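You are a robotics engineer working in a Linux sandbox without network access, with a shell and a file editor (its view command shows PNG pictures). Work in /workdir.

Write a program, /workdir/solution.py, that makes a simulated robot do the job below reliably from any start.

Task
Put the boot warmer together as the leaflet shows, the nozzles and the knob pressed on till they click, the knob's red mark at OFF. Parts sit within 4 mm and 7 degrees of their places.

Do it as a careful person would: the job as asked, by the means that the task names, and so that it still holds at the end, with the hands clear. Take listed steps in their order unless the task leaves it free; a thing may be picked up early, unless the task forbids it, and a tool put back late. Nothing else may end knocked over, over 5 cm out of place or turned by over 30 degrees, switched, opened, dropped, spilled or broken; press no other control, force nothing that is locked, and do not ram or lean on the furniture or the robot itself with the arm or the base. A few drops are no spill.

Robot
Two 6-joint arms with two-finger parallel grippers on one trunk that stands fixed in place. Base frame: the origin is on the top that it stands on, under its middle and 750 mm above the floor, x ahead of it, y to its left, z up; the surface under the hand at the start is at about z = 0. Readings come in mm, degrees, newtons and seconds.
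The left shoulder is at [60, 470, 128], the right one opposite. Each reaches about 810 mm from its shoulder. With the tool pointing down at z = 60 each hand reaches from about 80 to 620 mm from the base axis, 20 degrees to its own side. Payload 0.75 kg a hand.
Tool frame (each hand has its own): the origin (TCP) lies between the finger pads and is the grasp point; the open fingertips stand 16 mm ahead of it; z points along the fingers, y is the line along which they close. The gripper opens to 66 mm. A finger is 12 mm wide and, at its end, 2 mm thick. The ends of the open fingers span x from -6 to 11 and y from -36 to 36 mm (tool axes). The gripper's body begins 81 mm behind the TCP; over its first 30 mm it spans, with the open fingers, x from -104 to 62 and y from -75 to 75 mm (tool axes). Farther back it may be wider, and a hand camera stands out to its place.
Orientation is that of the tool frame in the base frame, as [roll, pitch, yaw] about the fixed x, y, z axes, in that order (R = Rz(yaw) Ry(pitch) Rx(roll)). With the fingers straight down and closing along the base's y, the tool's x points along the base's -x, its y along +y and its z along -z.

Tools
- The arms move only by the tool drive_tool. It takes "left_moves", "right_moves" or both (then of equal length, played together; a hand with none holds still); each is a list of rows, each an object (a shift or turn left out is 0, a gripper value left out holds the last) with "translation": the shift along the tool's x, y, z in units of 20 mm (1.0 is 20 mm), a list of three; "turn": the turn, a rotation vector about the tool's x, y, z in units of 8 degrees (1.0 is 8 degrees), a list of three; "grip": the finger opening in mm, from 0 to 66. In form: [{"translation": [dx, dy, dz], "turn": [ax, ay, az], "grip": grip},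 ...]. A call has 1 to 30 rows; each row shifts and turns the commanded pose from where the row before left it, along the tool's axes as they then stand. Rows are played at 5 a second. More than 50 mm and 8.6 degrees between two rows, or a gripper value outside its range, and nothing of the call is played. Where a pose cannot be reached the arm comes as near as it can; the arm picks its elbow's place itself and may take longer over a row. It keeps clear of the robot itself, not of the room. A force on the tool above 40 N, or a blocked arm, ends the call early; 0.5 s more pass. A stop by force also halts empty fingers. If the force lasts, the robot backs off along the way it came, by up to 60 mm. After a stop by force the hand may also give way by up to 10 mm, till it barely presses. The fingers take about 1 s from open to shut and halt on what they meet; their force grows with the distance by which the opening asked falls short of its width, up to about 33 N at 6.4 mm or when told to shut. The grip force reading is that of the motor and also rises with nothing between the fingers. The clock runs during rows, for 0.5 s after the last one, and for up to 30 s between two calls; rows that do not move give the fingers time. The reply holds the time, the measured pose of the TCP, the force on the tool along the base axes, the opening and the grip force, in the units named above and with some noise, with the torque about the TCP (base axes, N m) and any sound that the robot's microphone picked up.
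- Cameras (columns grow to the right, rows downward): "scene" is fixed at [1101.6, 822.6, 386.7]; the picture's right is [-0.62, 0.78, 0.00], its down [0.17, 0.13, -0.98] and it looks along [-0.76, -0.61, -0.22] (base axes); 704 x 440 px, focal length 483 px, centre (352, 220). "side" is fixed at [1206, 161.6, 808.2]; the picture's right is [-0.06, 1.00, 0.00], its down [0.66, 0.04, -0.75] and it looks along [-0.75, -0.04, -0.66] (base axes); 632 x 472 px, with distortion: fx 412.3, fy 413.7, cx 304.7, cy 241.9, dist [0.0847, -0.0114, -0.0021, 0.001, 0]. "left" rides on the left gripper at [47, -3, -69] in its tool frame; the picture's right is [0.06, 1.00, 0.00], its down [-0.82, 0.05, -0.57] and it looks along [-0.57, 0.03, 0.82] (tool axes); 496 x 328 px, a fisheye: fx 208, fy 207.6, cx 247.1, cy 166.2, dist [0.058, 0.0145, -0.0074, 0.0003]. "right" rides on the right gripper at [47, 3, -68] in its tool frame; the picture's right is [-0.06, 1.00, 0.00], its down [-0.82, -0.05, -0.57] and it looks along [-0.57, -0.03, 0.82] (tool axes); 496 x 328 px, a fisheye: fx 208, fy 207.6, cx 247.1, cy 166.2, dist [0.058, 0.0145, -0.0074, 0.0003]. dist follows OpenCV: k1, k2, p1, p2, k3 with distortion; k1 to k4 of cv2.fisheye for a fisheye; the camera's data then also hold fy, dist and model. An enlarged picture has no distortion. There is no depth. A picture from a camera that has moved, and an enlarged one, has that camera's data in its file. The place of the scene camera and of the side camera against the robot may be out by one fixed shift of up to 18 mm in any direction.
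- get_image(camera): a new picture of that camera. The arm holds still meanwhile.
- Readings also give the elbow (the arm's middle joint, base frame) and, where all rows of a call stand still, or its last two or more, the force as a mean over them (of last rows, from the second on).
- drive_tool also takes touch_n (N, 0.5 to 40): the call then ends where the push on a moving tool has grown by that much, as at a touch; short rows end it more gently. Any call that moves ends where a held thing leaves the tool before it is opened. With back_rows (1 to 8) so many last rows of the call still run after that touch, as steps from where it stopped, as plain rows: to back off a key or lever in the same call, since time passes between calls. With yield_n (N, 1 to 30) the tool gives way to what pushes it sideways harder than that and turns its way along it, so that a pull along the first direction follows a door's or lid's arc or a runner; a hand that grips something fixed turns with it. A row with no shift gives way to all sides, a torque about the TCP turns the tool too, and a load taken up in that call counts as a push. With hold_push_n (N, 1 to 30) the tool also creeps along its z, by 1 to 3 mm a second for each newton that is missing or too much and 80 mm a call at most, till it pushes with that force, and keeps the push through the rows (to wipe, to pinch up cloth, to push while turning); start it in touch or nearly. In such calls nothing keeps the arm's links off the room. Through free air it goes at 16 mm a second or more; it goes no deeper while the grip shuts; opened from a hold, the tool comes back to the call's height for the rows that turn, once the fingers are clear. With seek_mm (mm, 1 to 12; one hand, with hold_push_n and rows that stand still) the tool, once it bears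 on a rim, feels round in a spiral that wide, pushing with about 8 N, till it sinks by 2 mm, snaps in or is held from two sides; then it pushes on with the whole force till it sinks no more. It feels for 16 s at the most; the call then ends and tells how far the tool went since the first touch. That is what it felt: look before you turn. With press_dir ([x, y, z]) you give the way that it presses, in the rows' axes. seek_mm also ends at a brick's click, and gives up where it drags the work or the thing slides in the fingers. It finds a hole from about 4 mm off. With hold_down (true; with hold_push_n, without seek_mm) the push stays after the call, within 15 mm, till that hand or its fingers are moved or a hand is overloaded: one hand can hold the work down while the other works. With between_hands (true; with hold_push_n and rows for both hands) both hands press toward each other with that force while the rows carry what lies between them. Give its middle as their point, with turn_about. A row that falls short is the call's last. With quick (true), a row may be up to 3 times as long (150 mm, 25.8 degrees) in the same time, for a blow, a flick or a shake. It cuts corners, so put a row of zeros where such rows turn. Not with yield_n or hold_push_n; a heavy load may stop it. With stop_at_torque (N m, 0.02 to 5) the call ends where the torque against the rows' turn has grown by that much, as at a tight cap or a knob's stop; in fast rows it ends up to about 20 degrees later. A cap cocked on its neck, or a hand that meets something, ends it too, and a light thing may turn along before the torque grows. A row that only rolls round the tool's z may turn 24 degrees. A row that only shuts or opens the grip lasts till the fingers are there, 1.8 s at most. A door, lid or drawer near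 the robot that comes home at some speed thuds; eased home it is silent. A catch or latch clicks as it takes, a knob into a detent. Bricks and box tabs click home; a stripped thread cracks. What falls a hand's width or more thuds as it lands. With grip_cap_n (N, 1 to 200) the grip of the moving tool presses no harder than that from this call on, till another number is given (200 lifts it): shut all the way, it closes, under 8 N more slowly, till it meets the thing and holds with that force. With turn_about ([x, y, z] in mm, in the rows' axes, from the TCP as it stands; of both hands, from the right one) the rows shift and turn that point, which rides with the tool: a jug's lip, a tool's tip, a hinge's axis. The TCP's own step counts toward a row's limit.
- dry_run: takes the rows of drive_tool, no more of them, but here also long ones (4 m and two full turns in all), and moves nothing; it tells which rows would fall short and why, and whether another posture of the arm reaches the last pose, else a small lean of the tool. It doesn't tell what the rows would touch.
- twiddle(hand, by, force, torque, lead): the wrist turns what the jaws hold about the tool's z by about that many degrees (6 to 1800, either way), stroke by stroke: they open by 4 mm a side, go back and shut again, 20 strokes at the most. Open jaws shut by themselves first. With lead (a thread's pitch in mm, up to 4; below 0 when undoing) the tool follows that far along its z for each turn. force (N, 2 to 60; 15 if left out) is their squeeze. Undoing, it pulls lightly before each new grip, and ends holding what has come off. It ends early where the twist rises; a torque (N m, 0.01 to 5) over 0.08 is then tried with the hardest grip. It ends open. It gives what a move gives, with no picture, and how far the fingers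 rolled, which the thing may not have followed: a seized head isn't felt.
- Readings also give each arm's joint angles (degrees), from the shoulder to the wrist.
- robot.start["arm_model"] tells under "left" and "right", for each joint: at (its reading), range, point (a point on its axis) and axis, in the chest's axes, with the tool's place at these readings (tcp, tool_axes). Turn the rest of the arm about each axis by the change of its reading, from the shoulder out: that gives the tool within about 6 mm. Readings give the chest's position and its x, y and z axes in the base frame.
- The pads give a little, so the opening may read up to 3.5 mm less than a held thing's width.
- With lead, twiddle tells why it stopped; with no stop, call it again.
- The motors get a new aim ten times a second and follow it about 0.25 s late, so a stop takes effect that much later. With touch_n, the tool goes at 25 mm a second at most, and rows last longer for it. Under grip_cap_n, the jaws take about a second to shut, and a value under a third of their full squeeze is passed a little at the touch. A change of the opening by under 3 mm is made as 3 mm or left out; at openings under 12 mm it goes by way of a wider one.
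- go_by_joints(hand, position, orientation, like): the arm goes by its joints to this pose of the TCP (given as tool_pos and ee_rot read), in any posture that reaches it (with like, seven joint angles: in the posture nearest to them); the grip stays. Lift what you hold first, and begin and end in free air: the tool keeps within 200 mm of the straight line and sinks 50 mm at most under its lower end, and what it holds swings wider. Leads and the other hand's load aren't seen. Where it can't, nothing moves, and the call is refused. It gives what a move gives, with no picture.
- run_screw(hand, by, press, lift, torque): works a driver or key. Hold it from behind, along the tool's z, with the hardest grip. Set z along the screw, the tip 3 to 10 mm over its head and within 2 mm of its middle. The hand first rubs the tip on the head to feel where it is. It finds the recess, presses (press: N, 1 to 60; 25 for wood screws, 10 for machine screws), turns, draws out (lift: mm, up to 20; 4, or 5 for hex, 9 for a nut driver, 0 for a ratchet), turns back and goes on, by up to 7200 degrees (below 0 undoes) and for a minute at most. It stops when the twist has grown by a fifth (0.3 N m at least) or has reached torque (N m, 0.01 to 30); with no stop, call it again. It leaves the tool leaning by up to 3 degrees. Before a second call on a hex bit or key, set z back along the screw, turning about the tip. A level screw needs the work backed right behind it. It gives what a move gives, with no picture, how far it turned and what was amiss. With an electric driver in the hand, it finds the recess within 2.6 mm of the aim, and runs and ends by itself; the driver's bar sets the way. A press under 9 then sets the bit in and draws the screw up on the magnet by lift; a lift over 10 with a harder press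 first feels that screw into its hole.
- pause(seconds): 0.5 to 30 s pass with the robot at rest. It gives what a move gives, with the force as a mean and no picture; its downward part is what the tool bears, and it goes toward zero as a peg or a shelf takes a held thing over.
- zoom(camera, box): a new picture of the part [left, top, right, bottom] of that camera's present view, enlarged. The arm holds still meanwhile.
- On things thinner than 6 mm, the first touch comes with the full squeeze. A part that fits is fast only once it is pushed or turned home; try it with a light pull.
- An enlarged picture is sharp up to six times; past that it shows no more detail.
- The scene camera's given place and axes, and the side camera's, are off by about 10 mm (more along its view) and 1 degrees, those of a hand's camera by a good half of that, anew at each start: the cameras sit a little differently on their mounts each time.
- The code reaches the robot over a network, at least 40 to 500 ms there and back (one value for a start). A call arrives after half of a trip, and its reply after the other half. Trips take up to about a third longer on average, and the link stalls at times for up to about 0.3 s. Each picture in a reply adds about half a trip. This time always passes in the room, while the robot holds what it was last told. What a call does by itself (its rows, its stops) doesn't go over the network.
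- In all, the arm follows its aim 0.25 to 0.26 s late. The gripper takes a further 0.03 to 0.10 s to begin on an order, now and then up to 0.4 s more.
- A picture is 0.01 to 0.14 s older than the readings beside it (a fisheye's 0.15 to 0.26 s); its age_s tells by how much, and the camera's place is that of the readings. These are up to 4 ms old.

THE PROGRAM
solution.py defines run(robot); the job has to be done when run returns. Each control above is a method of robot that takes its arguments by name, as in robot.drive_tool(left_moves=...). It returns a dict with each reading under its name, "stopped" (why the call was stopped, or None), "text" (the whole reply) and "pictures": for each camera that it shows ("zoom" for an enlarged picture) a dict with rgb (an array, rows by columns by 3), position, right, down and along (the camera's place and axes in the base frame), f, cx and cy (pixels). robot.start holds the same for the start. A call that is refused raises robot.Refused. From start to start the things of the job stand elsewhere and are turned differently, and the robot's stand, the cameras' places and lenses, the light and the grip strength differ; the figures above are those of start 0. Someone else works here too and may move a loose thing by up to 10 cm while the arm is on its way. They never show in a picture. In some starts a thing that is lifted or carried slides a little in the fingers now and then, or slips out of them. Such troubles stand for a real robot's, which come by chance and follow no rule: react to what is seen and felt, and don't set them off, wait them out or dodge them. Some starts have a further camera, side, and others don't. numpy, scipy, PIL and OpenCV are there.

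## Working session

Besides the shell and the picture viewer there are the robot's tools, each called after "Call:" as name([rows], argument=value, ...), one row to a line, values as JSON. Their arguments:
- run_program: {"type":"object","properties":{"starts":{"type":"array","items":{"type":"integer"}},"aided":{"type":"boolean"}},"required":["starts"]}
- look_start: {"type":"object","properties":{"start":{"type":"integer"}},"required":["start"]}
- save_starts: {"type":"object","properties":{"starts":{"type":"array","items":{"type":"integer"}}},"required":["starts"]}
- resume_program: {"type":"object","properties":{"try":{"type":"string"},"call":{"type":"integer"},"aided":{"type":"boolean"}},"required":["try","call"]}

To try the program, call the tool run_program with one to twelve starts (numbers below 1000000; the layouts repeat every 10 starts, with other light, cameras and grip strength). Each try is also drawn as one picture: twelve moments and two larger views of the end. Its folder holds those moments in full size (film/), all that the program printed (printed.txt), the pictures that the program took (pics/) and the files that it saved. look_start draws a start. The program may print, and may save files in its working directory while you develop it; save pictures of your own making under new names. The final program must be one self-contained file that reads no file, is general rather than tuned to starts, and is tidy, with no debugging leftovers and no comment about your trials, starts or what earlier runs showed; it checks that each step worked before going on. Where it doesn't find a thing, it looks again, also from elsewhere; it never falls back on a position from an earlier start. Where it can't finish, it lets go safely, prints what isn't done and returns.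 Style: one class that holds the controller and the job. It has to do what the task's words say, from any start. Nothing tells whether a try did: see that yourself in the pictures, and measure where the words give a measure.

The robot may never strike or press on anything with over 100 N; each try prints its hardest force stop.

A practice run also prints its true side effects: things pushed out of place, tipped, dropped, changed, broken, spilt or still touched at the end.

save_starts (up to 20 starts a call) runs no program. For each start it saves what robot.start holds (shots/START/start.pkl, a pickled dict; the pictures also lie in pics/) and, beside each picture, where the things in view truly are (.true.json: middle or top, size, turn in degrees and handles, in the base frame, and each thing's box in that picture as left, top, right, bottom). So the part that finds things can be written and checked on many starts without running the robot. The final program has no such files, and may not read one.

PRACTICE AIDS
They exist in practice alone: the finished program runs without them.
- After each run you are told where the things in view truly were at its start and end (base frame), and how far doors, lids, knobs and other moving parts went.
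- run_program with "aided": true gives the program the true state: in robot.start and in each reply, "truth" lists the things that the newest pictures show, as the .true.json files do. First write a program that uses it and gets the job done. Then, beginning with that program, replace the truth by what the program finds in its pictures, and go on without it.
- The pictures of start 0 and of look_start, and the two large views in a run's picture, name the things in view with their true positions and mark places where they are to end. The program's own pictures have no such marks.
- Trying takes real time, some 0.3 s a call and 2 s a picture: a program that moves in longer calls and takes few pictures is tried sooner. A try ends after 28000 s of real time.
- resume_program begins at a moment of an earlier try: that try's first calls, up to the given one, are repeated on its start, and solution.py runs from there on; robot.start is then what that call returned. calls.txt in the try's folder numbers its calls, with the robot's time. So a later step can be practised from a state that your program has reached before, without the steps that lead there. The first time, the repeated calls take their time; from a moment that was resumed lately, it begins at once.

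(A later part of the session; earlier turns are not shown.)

Call:
run_program(starts=[16,7,5], aided=true)

```text
start 16: the program ran to its end; ended at 2226 s after 830 calls; force stops 0; side effects: none; picture: runs/022_start16/film.png
truly, at the start (base frame, mm): long air tube middle [262.0, -271.0, 83.0], turned -26.0 degrees; short air tube middle [193.0, -2.0, 62.0], turned -162.0 degrees; short air tube middle [546.0, 204.0, 62.0], turned 45.0 degrees; long air tube middle [585.0, 154.0, 92.0], turned 58.0 degrees; boot nozzle middle [276.0, -180.0, 34.0], turned 108.0 degrees; mitten nozzle middle [411.0, -181.0, 19.0], turned -43.0 degrees; mitten nozzle middle [667.0, 112.0, 18.0], turned 58.0 degrees; boot nozzle middle [710.0, 148.0, 24.0], turned -17.0 degrees; timer knob middle [440.0, 209.0, 19.0], turned -104.0 degrees; empty cider bottle middle [85.0, 792.0, 200.0], turned -45.0 degrees; empty drink can middle [148.0, 912.0, 111.0], turned -23.0 degrees; boot warmer base middle [442.0, 53.0, 46.0], turned 45.0 degrees; yellow t-shirt middle [555.0, 599.0, 34.0], its own corners (two of the hem, then the upper outer ends) [[581.0, 663.0, 1.0], [578.0, 594.0, 1.0], [470.0, 528.0, 1.0], [510.0, 620.0, 1.0]], the middle of its top edge [529.0, 602.0, 64.0], 17% lying open; warmer parts board middle [421.0, 74.0, 15.0], turned 45.0 degrees; empty drink can middle [141.0, 1018.0, 111.0], turned -67.0 degrees; boot warmer leaflet middle [216.0, 279.0, 133.0], turned 45.0 degrees
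truly, at the end (base frame, mm): long air tube middle [354.0, 4.0, 140.0], turned -121.0 degrees; short air tube middle [445.0, 95.0, 110.0], turned 126.0 degrees; short air tube middle [399.0, 50.0, 110.0], turned 108.0 degrees; long air tube middle [491.0, 145.0, 140.0], turned -88.0 degrees; boot nozzle middle [354.0, 4.0, 236.0], turned 140.0 degrees; mitten nozzle middle [399.0, 51.0, 179.0], turned -179.0 degrees; mitten nozzle middle [445.0, 95.0, 179.0], turned 157.0 degrees; boot nozzle middle [496.0, 174.0, 241.0], turned 11.0 degrees; timer knob middle [469.0, 26.0, 67.0], turned 45.0 degrees; boot warmer leaflet middle [216.0, 279.0, 133.0], turned 44.0 degrees; yellow t-shirt middle [555.0, 599.0, 34.0], its own corners (two of the hem, then the upper outer ends) [[581.0, 663.0, 1.0], [578.0, 594.0, 1.0], [470.0, 528.0, 1.0], [510.0, 620.0, 1.0]], the middle of its top edge [529.0, 602.0, 64.0], 17% lying open
setback: the boot nozzle is no longer where it was
setback: the boot nozzle is not to be seen in its place
setback: a boot nozzle was not found
setback: a boot nozzle was not found
setback: a boot nozzle was not found
setback: a boot nozzle was not found
setback: the long tube is no longer where it was
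setback: a long tube was not found
undone ['long tube', 'boot nozzle'] cpu 311

start 7: the program ran to its end; ended at 1432 s after 578 calls; force stops 0; side effects: none; picture: runs/022_start7/film.png
truly, at the start (base frame, mm): long air tube middle [227.0, -125.0, 92.0], turned 72.0 degrees; short air tube middle [280.0, 55.0, 62.0], turned -64.0 degrees; short air tube middle [602.0, 157.0, 62.0], turned 114.0 degrees; long air tube middle [572.0, 281.0, 92.0], turned -64.0 degrees; boot nozzle middle [185.0, -178.0, 25.0], turned -115.0 degrees; mitten nozzle middle [361.0, -204.0, 19.0], turned -108.0 degrees; mitten nozzle middle [642.0, 92.0, 19.0], turned 5.0 degrees; boot nozzle middle [671.0, 194.0, 34.0], turned 24.0 degrees; timer knob middle [404.0, 204.0, 19.0], turned -96.0 degrees; boot warmer leaflet middle [204.0, 270.0, 133.0], turned 55.0 degrees; boot warmer base middle [442.0, 53.0, 46.0], turned 45.0 degrees; warmer parts board middle [421.0, 74.0, 15.0], turned 45.0 degrees
truly, at the end (base frame, mm): long air tube middle [354.0, 5.0, 140.0], turned -14.0 degrees; short air tube middle [398.0, 50.0, 110.0], turned -40.0 degrees; short air tube middle [442.0, 96.0, 110.0], turned 78.0 degrees; long air tube middle [488.0, 141.0, 140.0], turned 110.0 degrees; boot nozzle middle [354.0, 5.0, 236.0], turned -154.0 degrees; mitten nozzle middle [398.0, 50.0, 179.0], turned 59.0 degrees; mitten nozzle middle [442.0, 96.0, 179.0], turned 160.0 degrees; boot nozzle middle [488.0, 141.0, 236.0], turned 165.0 degrees; timer knob middle [467.0, 26.0, 67.0], turned 47.0 degrees; boot warmer leaflet middle [202.0, 270.0, 133.0], turned 56.0 degrees; yellow t-shirt middle [555.0, 599.0, 34.0], its own corners (two of the hem,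 then the upper outer ends) [[581.0, 663.0, 1.0], [578.0, 593.0, 1.0], [470.0, 528.0, 1.0], [510.0, 619.0, 1.0]], the middle of its top edge [529.0, 601.0, 64.0], 17% lying open
setback: the place for the mitten nozzle is not to be seen
undone [] cpu 134

start 5: the program ran to its end; ended at 1388 s after 561 calls; force stops 0; side effects: none; picture: runs/022_start5/film.png
truly, at the start (base frame, mm): long air tube middle [204.0, -120.0, 92.0], turned 143.0 degrees; short air tube middle [338.0, 141.0, 62.0], turned -20.0 degrees; short air tube middle [733.0, 172.0, 53.0], turned -87.0 degrees; long air tube middle [567.0, 233.0, 92.0], turned 53.0 degrees; boot nozzle middle [240.0, -242.0, 25.0], turned -81.0 degrees; mitten nozzle middle [340.0, -104.0, 28.0], turned -37.0 degrees; mitten nozzle middle [604.0, 35.0, 19.0], turned -153.0 degrees; boot nozzle middle [655.0, 202.0, 43.0], turned 45.0 degrees; timer knob middle [443.0, 199.0, 19.0], turned -53.0 degrees; boot warmer leaflet middle [185.0, 269.0, 133.0], turned 36.0 degrees; boot warmer base middle [442.0, 53.0, 46.0], turned 45.0 degrees; warmer parts board middle [421.0, 74.0, 15.0], turned 45.0 degrees
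truly, at the end (base frame, mm): long air tube middle [355.0, 5.0, 140.0], turned -33.0 degrees; short air tube middle [445.0, 95.0, 110.0], turned 6.0 degrees; short air tube middle [400.0, 51.0, 110.0], turned -54.0 degrees; long air tube middle [490.0, 140.0, 140.0], turned 4.0 degrees; boot nozzle middle [355.0, 5.0, 236.0], turned -91.0 degrees; mitten nozzle middle [400.0, 51.0, 179.0], turned 159.0 degrees; mitten nozzle middle [445.0, 95.0, 179.0], turned 104.0 degrees; boot nozzle middle [490.0, 140.0, 236.0], turned 22.0 degrees; timer knob middle [469.0, 26.0, 67.0], turned 46.0 degrees; boot warmer leaflet middle [179.0, 266.0, 133.0], turned 36.0 degrees; yellow t-shirt middle [555.0, 599.0, 34.0], its own corners (two of the hem, then the upper outer ends) [[581.0, 663.0, 1.0], [578.0, 593.0, 1.0], [470.0, 528.0, 1.0], [510.0, 619.0, 1.0]], the middle of its top edge [529.0, 601.0, 64.0], 17% lying open
setback: the fingers did not close on the long tube
undone [] cpu 191
```

```bash
cd /workdir && ls && wc -l src/*.py && cat dv.sh && sh dv.sh 022_start16 "" 220 | tail -120
```

```text
allplan.sh
build.py
dev.py
dv.sh
lib0.py
logsheet.py
mont.py
old
ov.py
pics
runs
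sheet.py
shots
show.py
solution.py
src
start0
t_base.py
t_cal.py
t_far.py
t_find.py
t_fr.py
t_leaf.py
t_map.py
t_noleaf.py
t_parts.py
t_plan.py
t_prep.py
t_sel.py
t_sim.py
t_top.py
t_v.py
t_x.py
tmp
tr.py
x1.py
x2.py
x3.py
x4.py
x5.py
x_dev.py
x_log.py
  181 src/a_geom.py
  114 src/b_models.py
  179 src/c_arm.py
  227 src/d_vision.py
  119 src/e_find.py
  166 src/f_plan.py
  364 src/m_job.py
  123 src/n_survey.py
  145 src/o_plan.py
  313 src/p_work.py
 1931 total
# usage: dv.sh RUNGLOB [pattern]
for d in /workdir/runs/$1*; do echo "== $d"; grep -E "${2:-plan|TROUBLE|rest|slide|track|stock|snap|^[0-9]+ [0-9]+ \[}" $d/dev.txt | sed 's/\.\([] ]\)/\1/g; s/  */ /g; s/\[ /[/g; s/ \]/]/g' | cut -c1-${3:-190}; done
== /workdir/runs/022_start16
65 164 [('mitte', 1.52), ('knob', 1.43), ('short', 1.38), ('short', 1.37), ('boot ', 1.34), ('long ', 1.24), ('mitte', 1.23), ('long ', 1.2), ('boot ', 1.16)] ['scene', 'side']
65 164 plan knob m-4.2 at [439 208 19] left PINCH tilt6 z12 b12 sk0 op54 q[-34 24 95 -0 55 4]
77 219 rest (array([341.34, 208.43, 10]), array([0., 0., 1]))
86 239 rested score 0.65 n177
86 239 plan knob m-2.6 at [339 208 11] left seat tilt15 z11 b11 sk0 op52 q[-38 24 99 -10 70 147]
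125 305 push 15 off [0.11 -0.47 0.2] [-0.21 0.05 -0.03] F [2.9 -2.8 17.6] op 31.0 heard: snap
129 310 plan short tube m-1.0 at [192 -3 62] right seat tilt45 z58 b0 sk0 op52 q[58 24 101 56 54 -105]
170 384 plan short tube m-1.5 at [546 203 62] left seat tilt45 z58 b0 sk0 op52 q[-17 29 91 -55 43 90]
210 463 plan mitten nozzle m-2.2 at [410 -183 19]L right seat tilt55 z18 b3 sk0 op61 q[27 21 117 75 35 71]
251 544 push 22 off [0.36 -0.59 -0.1] [0.08 0.04 0.02] F [3.5 6.1 25.5] op 38.8 heard: snap
255 549 plan mitten nozzle m-16.1 at [668 110 19]L left PINCH tilt59 flip z30 b10 sk4 op63 q[-27 57 45 -18 38 12]
255 549 slide (np.float64(-0.5724454884751421), array([20., 215]), array([0., -0., -12]))
269 600 track leaflet 2.2 score 0.84 n271
269 600 plan mitten nozzle m-13.1 at [668 110 19]L left PINCH tilt56 flip z16 b5 sk4 op63 q[-31 60 42 -1 33 1]
269 600 plan long tube m-0.7 at [585 152 92] left PINCH tilt33 z119 b0 sk0 op54 q[-31 32 68 -0 47 1]
279 634 rest (array([447.45, 314.46, 82.5]), array([0., 0., 1]))
288 654 rested score 0.77 n146
288 654 plan mitten nozzle m-10.6 at [668 110 19]L left PINCH tilt61 flip z30 b8 sk3 op63 q[-30 58 43 -6 40 5]
288 654 plan boot nozzle m-10.6 at [711 146 24]L left PINCH tilt101 flip z43 b14 sk5 op62 q[-25 60 40 -11 39 -82]
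303 689 rest (array([341.34, 208.43, 25]), array([-1., 0., 0]))
313 711 rested score 0.71 n182
313 711 plan mitten nozzle m-7.2 at [668 110 19]L left PINCH tilt61 flip z30 b9 sk16 op63 q[-30 58 42 -1 41 -12]
330 747 rest (array([711.89, 262.04, 18.43]), array([-0.75, 0.63, -0.18]))
339 762 rested score 0.87 n141
339 762 plan mitten nozzle m-3.2 at [712 262 19]L left seat tilt55 z18 b3 sk0 op61 q[-12 57 48 -36 40 -132]
385 841 push 22 off [0.16 -0.32 -0.11] [0.39 -0.23 -0.27] F [-0.1 -1.5 18] op 38.8 heard: snap
389 846 plan long tube m-1.2 at [261 -274 83] right seat tilt45 z75 b0 sk0 op52 q[15 1 133 47 68 -132]
429 922 plan long tube m-1.3 at [448 315 83] left seat tilt45 z75 b0 sk0 op52 q[-40 26 94 42 81 -125]
465 997 plan boot nozzle m-0.9 at [275 -182 35]L right seat tilt45 z42 b0 sk0 op66 q[29 11 131 64 51 50]
470 1016 TROUBLE the boot nozzle is no longer where it was
481 1040 track base 0.5 score 0.55 n1126
481 1040 track board 0.3 score 0.79 n934
481 1040 track leaflet 2.1 score 0.93 n128
481 1040 stock [('mitte', 1.51), ('knob', 1.46), ('short', 0.96), ('short', 1.1), ('boot ', 0.42), ('long ', 1.37), ('mitte', 1.53), ('long ', 1.3), ('boot ', 1.39)]
481 1040 plan boot nozzle m-0.8 at [312 -168 34]L right seat tilt45 z42 b0 sk0 op66 q[28 17 121 59 54 56]
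522 1117 push 26 off [-0.92 -1.04 -0.01] [0.07 -0.01 0.13] F [0 1.5 26.7] op 48.0 heard: snap
526 1122 plan boot nozzle m-5.6 at [343 210 25]L left seat tilt105 z42 b6 sk0 op66 q[-42 25 96 -3 76 138]
577 1215 TROUBLE the boot nozzle is not to be seen in its place
589 1241 track base 0.4 score 0.55 n1126
589 1241 track board 0.3 score 0.80 n931
589 1241 track leaflet 2.4 score 0.64 n216
589 1241 stock [('mitte', 1.47), ('knob', 1.4), ('short', 0.92), ('short', 1.07), ('long ', 1.17), ('mitte', 1.59), ('long ', 1.19), ('boot ', 0.45), ('boot ', 1.44)]
602 1294 stock [('mitte', 1.35), ('knob', 1.43), ('short', 0.87), ('short', 0.98), ('long ', 1.0), ('mitte', 1.51), ('long ', 1.19), ('boot ', 0.37), ('boot ', 1.35)]
617 1363 stock [('mitte', 1.35), ('knob', 1.42), ('short', 0.89), ('short', 0.95), ('long ', 0.88), ('mitte', 1.5), ('long ', 1.16), ('boot ', 0.4), ('boot ', 1.35)]
617 1363 TROUBLE a boot nozzle was not found
629 1397 track base 0.5 score 0.55 n1126
629 1397 track board 0.3 score 0.80 n945
629 1397 track leaflet 3.1 score 0.69 n189
629 1397 stock [('mitte', 1.44), ('knob', 1.46), ('short', 0.91), ('short', 1.03), ('long ', 0.88), ('mitte', 1.57), ('long ', 1.16), ('boot ', 1.44)]
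640 1442 stock [('mitte', 1.38), ('knob', 1.47), ('short', 0.86), ('short', 0.92), ('long ', 0.79), ('mitte', 1.54), ('long ', 1.12), ('boot ', 1.35)]
653 1496 stock [('mitte', 1.38), ('knob', 1.46), ('short', 0.82), ('short', 0.84), ('long ', 0.79), ('mitte', 1.51), ('long ', 1.12), ('boot ', 1.35)]
653 1496 TROUBLE a boot nozzle was not found
663 1526 track base 0.4 score 0.55 n1126
663 1526 track board 0.3 score 0.80 n945
663 1526 track leaflet 8.1 score 0.73 n223
663 1526 stock [('mitte', 1.42), ('knob', 1.44), ('short', 0.95), ('short', 1.08), ('long ', 0.98), ('mitte', 1.58), ('long ', 1.24), ('boot ', 1.44)]
675 1577 stock [('mitte', 1.49), ('knob', 1.42), ('short', 0.88), ('short', 1.02), ('long ', 0.87), ('mitte', 1.62), ('long ', 1.21), ('boot ', 1.38)]
690 1637 stock [('mitte', 1.49), ('knob', 1.38), ('short', 0.88), ('short', 1.03), ('long ', 0.71), ('mitte', 1.62), ('long ', 1.21), ('boot ', 1.38)]
690 1637 TROUBLE a boot nozzle was not found
701 1672 track base 0.4 score 0.55 n1126
701 1672 track board 0.3 score 0.80 n945
701 1672 track leaflet 0.6 score 0.75 n222
701 1672 stock [('mitte', 1.36), ('knob', 1.43), ('short', 0.89), ('short', 1.04), ('long ', 0.89), ('mitte', 1.52), ('long ', 1.24), ('boot ', 1.44)]
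715 1732 stock [('mitte', 1.38), ('knob', 1.47), ('short', 0.83), ('short', 1.04), ('long ', 0.74), ('mitte', 1.52), ('long ', 1.16), ('boot ', 1.42)]
729 1790 stock [('mitte', 1.38), ('knob', 1.42), ('short', 0.83), ('short', 0.9), ('long ', 0.76), ('mitte', 1.52), ('long ', 1.16), ('boot ', 1.42)]
729 1790 TROUBLE a boot nozzle was not found
738 1813 track base 0.4 score 0.55 n1126
738 1813 track board 0.3 score 0.80 n945
738 1813 track leaflet 5.4 score 0.52 n229
738 1813 stock [('mitte', 1.39), ('knob', 1.45), ('short', 0.89), ('short', 1.09), ('long ', 0.91), ('mitte', 1.57), ('long ', 1.25), ('boot ', 1.44)]
751 1869 stock [('mitte', 1.41), ('knob', 1.43), ('short', 0.8), ('short', 1.09), ('long ', 0.73), ('mitte', 1.56), ('long ', 1.18), ('boot ', 1.34)]
767 1925 stock [('mitte', 1.41), ('knob', 1.38), ('short', 0.8), ('short', 0.99), ('long ', 0.64), ('mitte', 1.56), ('long ', 1.19), ('boot ', 1.34)]
767 1925 plan long tube m-7.5 at [-137 -86 20]L right PINCH tilt120 z119 b4 sk3 op54 q[107 20 112 50 45 -123]
773 1984 TROUBLE the long tube is no longer where it was
785 2018 track base 0.4 score 0.55 n1126
785 2018 track board 0.3 score 0.78 n968
785 2018 track leaflet 2.3 score 0.85 n159
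785 2018 stock [('mitte', 1.47), ('knob', 1.45), ('short', 0.95), ('short', 1.13), ('mitte', 1.66), ('long ', 1.24), ('boot ', 1.44), ('long ', 0.49)]
797 2074 stock [('mitte', 1.45), ('knob', 1.46), ('short', 0.91), ('short', 1.11), ('mitte', 1.57), ('long ', 1.18), ('boot ', 1.36), ('long ', 0.49)]
814 2156 stock [('mitte', 1.45), ('knob', 1.35), ('short', 0.92), ('short', 0.96), ('mitte', 1.53), ('long ', 1.18), ('boot ', 1.36), ('long ', 0.5)]
814 2156 TROUBLE a long tube was not found
816 2180 slide (np.float64(-0.5550041359839741), array([215.41, 277.4]), array([-0 , -0 , 44.75]))
828 2216 track leaflet 1.4 score 0.77 n358
```

```bash
cd /workdir && cat src/p_work.py
```

```text
    # ------------------------------------------------------------ handling

    def grip(self, arm, opening):
        return self.send(arm, [arm.aim], opening)

    def close_gently(self, arm):
        """Shuts the fingers slowly and lightly, so that nothing is flicked away, and then squeezes."""
        for _ in range(4):
            before = arm.opening
            self.send(arm, [arm.aim] * 5, 0, grip_cap_n=6)
            self.note("soft", text=(arm.opening, self.reply[arm.side + "_grasp_force"]))
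            if arm.opening > before - 1:
                break
        self.send(arm, [arm.aim] * 4, 0, grip_cap_n=200)
        self.note("firm", text=(arm.opening, self.reply[arm.side + "_grasp_force"]))

    def close_view(self, arm, part):
        view = self.look(arm.side, middle_of(part), max(45.0, 0.7 * part.model.length))
        if view is None:
            raise Trouble("the %s is out of the hand camera's sight" % part.model.name)
        return view

    def come_up(self, way):
        """Brings the open hand before a part and finds the part's place anew. Returns where the tool is to go."""
        arm, part, hold = way.arm, way.part, way.holds[0]
        self.focus = middle_of(part)
        self.call_up(arm)
        self.go(arm, posture(arm.shoulder, part.pose @ hold @ shift(-STANDOFF * UP)), way.opening)
        view = self.close_view(arm, part)
        fit = refit([view], part, resting_spread(part, 4), self.solids_but(part, self.board), (24, 12, 6, 3))
        self.note("pick", [view], thing(part.model, fit.pose), fit)
        if fit.score < FOUND:
            raise Trouble("the %s is no longer where it was" % part.model.name)
        part.pose = fit.pose
        if part.model is KNOB:
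            part.pose = part.pose @ pose(about(2, mark_angle([view], part, [])[0]))
        return fit.pose @ hold

    def pick(self, way):
        """Comes up to a part, grips it and lifts it."""
        arm, part, goal = way.arm, way.part, self.come_up(way)
        self.glide(arm, goal @ shift(-25 * UP))
        self.settle(arm, goal @ shift(-25 * UP), 1.2)
        self.glide(arm, goal, 5)
        self.settle(arm, goal, 1.5, 1.5)
        self.close_gently(arm)
        aim = aim_of(way.holds[0])
        self.note("grip", goal=goal, arm=arm, grasp=np.eye(4))
        if arm.opening < 0.6 * width_at(part.model, aim[2]):
            raise Trouble("the fingers did not close on the %s" % part.model.name)
        grasp = inverse(self.tool(arm)) @ part.pose
        grasp[1, 3] -= carry(grasp, [aim])[0, 1]
        skew = turn_of(swing(grasp[:3, 2], unit(grasp[:3, 2] * (1, 0, 1))))
        shares = (1, 0.5, 0) if np.linalg.norm(skew) > 8 * DEG else (1,)
        grasps = [twist(np.r_[0, 0, 0, share * skew], carry(grasp, [aim])[0]) @ grasp for share in shares]
        arm.held, arm.grasp = part, grasps[0]
        self.glide(arm, shift(LIFT * UP) @ self.tool(arm), 5)
        self.check_hold(arm, self.close_view(arm, thing(part.model, self.tool(arm) @ arm.grasp)), grasps)

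    def check_hold(self, arm, view, grasps):
        """Finds in the hand's picture how the part lies between the fingers, starting from these guesses."""
        part, frame, fits = arm.held, self.tool(arm), []
        for spread in (spread_of((3, 1, 3), (2, 5, 2)), spread_of((7, 1.5, 7), (4, 16, 4))):
            for grasp in grasps:
                fits.append(full_fit([view], [thing(part.model, frame @ grasp)], frame, spread, (), (24, 12, 6, 3)))
                fits[-1].pose = fits[-1].motion @ frame @ grasp
            fit = max(fits, key=lambda fit: fit.score)
            if fit.score > 0.65:
                break
        self.note("hold", [view], thing(part.model, fit.pose), fit)
        if fit.score < FOUND:
            raise Trouble("the %s is not in the hand as it should be" % part.model.name)
        part.pose = fit.pose
        if part.model is KNOB:
            part.pose = part.pose @ pose(about(2, mark_angle([view], part, [])[0]))
        arm.grasp = inverse(frame) @ part.pose

    def let_go(self, arm, opening):
        """Opens the fingers and draws the hand back."""
        self.grip(arm, opening)
        arm.held = None
        self.glide(arm, self.tool(arm) @ shift(-STANDOFF * UP))

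    def set_down(self, arm, ways=()):
        """Puts the held part on a free spot, out of these ways."""
        part, rest = arm.held, self.find_rest(arm, ways)
        self.note("rest", text=(middle_of(thing(part.model, rest)), rest[:3, 2]))
        self.go(arm, posture(arm.shoulder, shift(30 * UP) @ rest @ inverse(arm.grasp)))
        with suppress(Trouble):
            self.check_hold(arm, self.close_view(arm, thing(part.model, self.tool(arm) @ arm.grasp)), [arm.grasp])
        goal = rest @ inverse(arm.grasp)
        self.glide(arm, shift(15 * UP) @ goal)
        self.glide(arm, goal, 2.5, free=False)
        if self.tool(arm)[2, 3] > goal[2, 3] + 8:
            raise Trouble("the %s met something on its way down" % part.model.name)
        self.press(arm, goal, 3)
        part.pose, part.price = rest, part.price + 2
        self.let_go(arm, spread_for(part.model))
        fit = refit([self.close_view(arm, part)], part, resting_spread(part, 4), self.solids_but(part, self.board),
                    (24, 12, 6, 3))
        self.note("rested", fit=fit)
        if fit.score < FOUND:
            raise Trouble("the %s did not stay where it was set down" % part.model.name)
        part.pose = fit.pose

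    def move_leaflet(self, goals, ways=()):
        """Carries the leaflet by its top edge to the goal at which it hinders these ways least."""
        leaflet, slide = self.leaflet, self.find_slide(goals, ways)
        leaflet.price += 3
        if slide.merit < -25:
            raise Trouble("the leaflet cannot be moved")
        arm, goal = slide.arm, leaflet.pose @ slide.hold
        self.note("slide", text=(slide.merit, slide.path[-1][:2, 3], turn_of(slide.path[-1][:3, :3]) / DEG))
        self.call_up(arm)
        self.go(arm, posture(arm.shoulder, goal @ shift(-70 * UP)), OPEN)
        self.glide(arm, goal)
        self.settle(arm, goal, 2, 2)
        self.grip(arm, 0)
        if not 1 < arm.opening < 8:
            raise Trouble("the fingers did not close on the leaflet")
        arm.held, arm.grasp = leaflet, inverse(slide.hold)
        stops = posture(arm.shoulder, np.vstack([shift(25 * UP)[None] @ goal, slide.path[1:-1] @ slide.hold,
                                                 shift(25 * UP)[None] @ slide.path[-1] @ slide.hold]))
        self.follow(arm, np.vstack([between(a, b, 8) for a, b in zip([self.joints(arm), *stops], stops)]))
        self.stand_leaflet(arm)
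        views = [self.look(camera, leaflet.pose[:3, 3] + 120 * UP, 280) for camera in self.fixed]
        self.track(leaflet, [view for view in views if view])

    def stand_leaflet(self, arm):
        """Lowers the held leaflet onto the table where it is, and lets go."""
        here = self.tool(arm) @ arm.grasp
        self.leaflet.pose = pose(about(2, np.arctan2(here[1, 0], here[0, 0])), here[:3, 3] * (1, 1, 0))
        self.glide(arm, shift(-2 * UP) @ self.leaflet.pose @ inverse(arm.grasp), 3, free=False)
        self.let_go(arm, OPEN)

    # ------------------------------------------------------------ putting a part on

    def sight_seat(self, arm, seat):
        """Measures, with all cameras that can see it, where the held part is against its seat."""
        part = arm.held
        mouth = seat_pose(seat) @ shift(seat.depth * UP)
        view = self.look(arm.side, mouth[:3, 3] + 22 * UP, 75)
        if view:
            self.check_hold(arm, view, [arm.grasp])
        fit = view and self.register([view], [seat.host], mouth, spread_of(3, 0.5), (24, 12, 6, 3), 0.4, 30)
        if not fit:
            raise Trouble("the place for the %s is not to be seen" % part.model.name)
        part.pose = inverse(fit.motion) @ part.pose
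        self.note("hand", [view], part, fit, seat)
        views = [view]
        for camera in self.fixed:
            view = self.look(camera, mouth[:3, 3] + 20 * UP, 70)
            if view and self.register([view], [seat.host], mouth, spread_of(1.5, 0.05), (6, 3)):
                views.append(view)
        fit = fine_fit(views, [part], part.pose, spread_of(1.5, (1.5, 1.5, 0.01)), self.solids_but(part))
        part.pose = fit.motion @ part.pose
        self.note("joint", views, part, fit, seat)
        return inverse(self.tool(arm)) @ part.pose

    def push(self, arm, goal, forces):
        """Presses straight down, with one force after another, on whatever keeps the tool from the goal."""
        q = posture(arm.shoulder, goal)
        yielding = -jacobian(arm.shoulder, q)[2] / STIFFNESS
        return self.send(arm, q - arm.offsets + friction(arm.shoulder, q)[0] + np.outer(forces, yielding))

    def press(self, arm, goal, most):
        """Presses harder and harder, up to the most or till the fingers slide, and tells whether something snapped."""
        snapped = False
        for force in np.linspace(0, most, int(most / 4) + 2)[1:]:
            told = self.push(arm, goal, [force - 2, force, force])
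            self.note("push %d" % force, goal=goal, arm=arm, grasp=np.eye(4), told=told)
            snapped = SNAP in told
            if snapped or self.tool(arm)[2, 3] < goal[2, 3] - 5:
                break
        return SNAP in self.push(arm, self.tool(arm), [force / 2, 0, 0]) or snapped

    def lower_into(self, arm, seat, target):
        """Lines the held part up over its seat and lowers it. Tells the tool's goal, and whether it snapped."""
        for attempt in range(4):
            self.glide(arm, shift((seat.depth + 12) * UP) @ target @ inverse(arm.grasp))
            for height in (6, 3):
                grasp = self.sight_seat(arm, seat)
                goal = shift(min(attempt, 2) * 0.6 * self.rng.normal(size=3) * (1, 1, 0)) @ target @ inverse(grasp)
                self.settle(arm, shift((seat.depth + height) * UP) @ goal, 0.5, 1.5, grasp[:3, 3])
            self.note("above", goal=goal, arm=arm, grasp=grasp)
            told = self.glide(arm, shift(max(0, seat.depth - 14) * UP) @ goal, 2, free=False)
            self.note("entry", goal=goal, arm=arm, grasp=grasp, told=told)
            if self.tool(arm)[2, 3] - goal[2, 3] < seat.depth - 3.5:
                return goal, SNAP in told + self.glide(arm, goal, 2.5, free=False)
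        raise Trouble("the %s does not go into its place" % arm.held.model.name)

    def put_on(self, arm, seat):
        """Brings the held part over its seat, lowers it into place, presses it home and checks that it sits."""
        part, model = arm.held, arm.held.model
        targets = seat_pose(seat) @ AZIMUTHS[:1 if model is KNOB else None]
        merits = ease(arm.shoulder, targets @ inverse(arm.grasp), spread_for(model), self.scene(part, seat))
        if not np.isfinite(merits.max()):
            raise Trouble("the hand cannot put the %s on as it holds it" % model.name)
        target = targets[merits.argmax()]
        self.go(arm, posture(arm.shoulder, shift((seat.depth + 30) * UP) @ target @ inverse(arm.grasp)))
        goal, part.snapped = self.lower_into(arm, seat, target)
        part.pose, part.seat = target, seat
        part.snapped = self.press(arm, goal, HARDEST_PUSH if model.clicks and not part.snapped else 7) or part.snapped
        self.let_go(arm, spread_for(model))
        if not self.sits(part, (*self.fixed, arm.side)):
            raise Trouble("the %s is not to be seen in its place" % model.name)

    def press_home(self, part):
        """Presses with the shut fingers on the top of a part that has not yet clicked."""
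        way = self.best_arm(part, part.seat, [(part.pose, self.scene(part, part.seat))],
                            partial(best_hold, choices=pressing_holds(part.model), keyed=False), [40])
        if not np.isfinite(way.merit):
            raise Trouble("no hand can press on the %s" % part.model.name)
        arm, goal = way.arm, self.come_up(way)
        self.glide(arm, shift(10 * UP) @ goal, grip=0)
        self.settle(arm, shift(5 * UP) @ goal, 1, 2)
        part.pose = seat_pose(part.seat)
        goal[2, 3] = part.pose[2, 3] + way.holds[0][2, 3]
        part.snapped = SNAP in self.glide(arm, goal, 2.5, free=False) or self.press(arm, goal, HARDEST_PUSH + 3)
        self.glide(arm, shift(LIFT * UP) @ self.tool(arm))
        if not part.snapped:
            raise Trouble("the %s did not click" % part.model.name)

    def sits(self, part, cameras):
        """The first view from these cameras that shows a part in its seat, if any does."""
        nominal = thing(part.model, seat_pose(part.seat))
        for camera in cameras:
            view = self.look(camera, middle_of(nominal), max(60.0, 0.7 * part.model.length))
            if view:
                fit = refit([view], nominal, spread_of(2, (1.5, 1.5, 0.01)), self.solids_but(part), (12, 6, 3))
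                self.note("seated", [view], thing(part.model, fit.pose), fit, part.seat)
                if fit.score > 0.5 and fit.count > 30:
                    return view
        return None

    # ------------------------------------------------------------ the job

    def advance(self, model):
        """Puts on the next part of a kind, or moves one thing that has to be moved for that."""
        if not any(part.model is model for part in self.loose()):
            raise Trouble("a %s was not found" % model.name)
        ways = [self.plan(model)]
        while True:
            way = ways[-1]
            self.note("plan", way=way)
            if not np.isfinite(way.merit):
                way.part.price += 10
                raise Trouble("no hand can take the %s" % way.part.model.name)
            blockers = blockers_of(way)
            if among(self.leaflet, blockers):
                return self.move_leaflet(ASIDE + [self.leaflet_home], ways)
            if not blockers:
                break
            ways.append(self.best_pinch(blockers[0], [other.part for other in ways]))
        self.pick(way)
        if way.seat:
            self.put_on(way.arm, way.seat)
            self.setbacks = 0
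        else:
            self.set_down(way.arm, ways[:-1])

    def free_hands(self):
        """Puts down what a hand still holds and takes both arms out of the way."""
        for arm in self.arms:
            if arm.held:
                self.grip(arm, 0)
                arm.held = arm.held if arm.opening > 1 else None
            if arm.held is self.leaflet and arm.held:
                self.stand_leaflet(arm)
            elif arm.held and not arm.held.seat:
                self.glide(arm, shift(LIFT * UP) @ self.tool(arm))
                self.set_down(arm)
            elif arm_room(arm.shoulder, self.joints(arm), hand_skin(arm.opening), self.solids_but()) < 20:
                self.let_go(arm, min(OPEN, max(arm.opening + 16, 50)))
        for arm in self.arms:
            self.park(arm)

    def work(self):
        """Works through the leaflet's steps. After a setback it frees the hands and looks at everything again."""
        in_doubt = bool(self.missing())
        for _ in range(MOST_STEPS):
            try:
                if in_doubt:
                    self.free_hands()
                    self.take_stock()
                    in_doubt = False
                unclicked = [part for part in self.parts if part.seat and part.model.clicks and not part.snapped]
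                if unclicked:
                    self.press_home(unclicked[0])
                elif self.undone():
                    self.advance(self.undone()[0])
                else:
                    return
            except (Trouble, self.robot.Refused) as trouble:
                print("setback:", trouble)
                self.note("TROUBLE", text=trouble)
                self.setbacks += 1
                if self.setbacks > MOST_SETBACKS:
                    return
                in_doubt = True

    def tidy_up(self):
        """Frees the hands, stands the leaflet back where it was and parks the arms."""
        for _ in range(4):
            try:
                self.free_hands()
                if self.leaflet and distance(self.leaflet.pose, self.leaflet_home) > 20:
                    self.move_leaflet([self.leaflet_home])
                else:
                    return
            except (Trouble, self.robot.Refused) as trouble:
                print("setback:", trouble)
```

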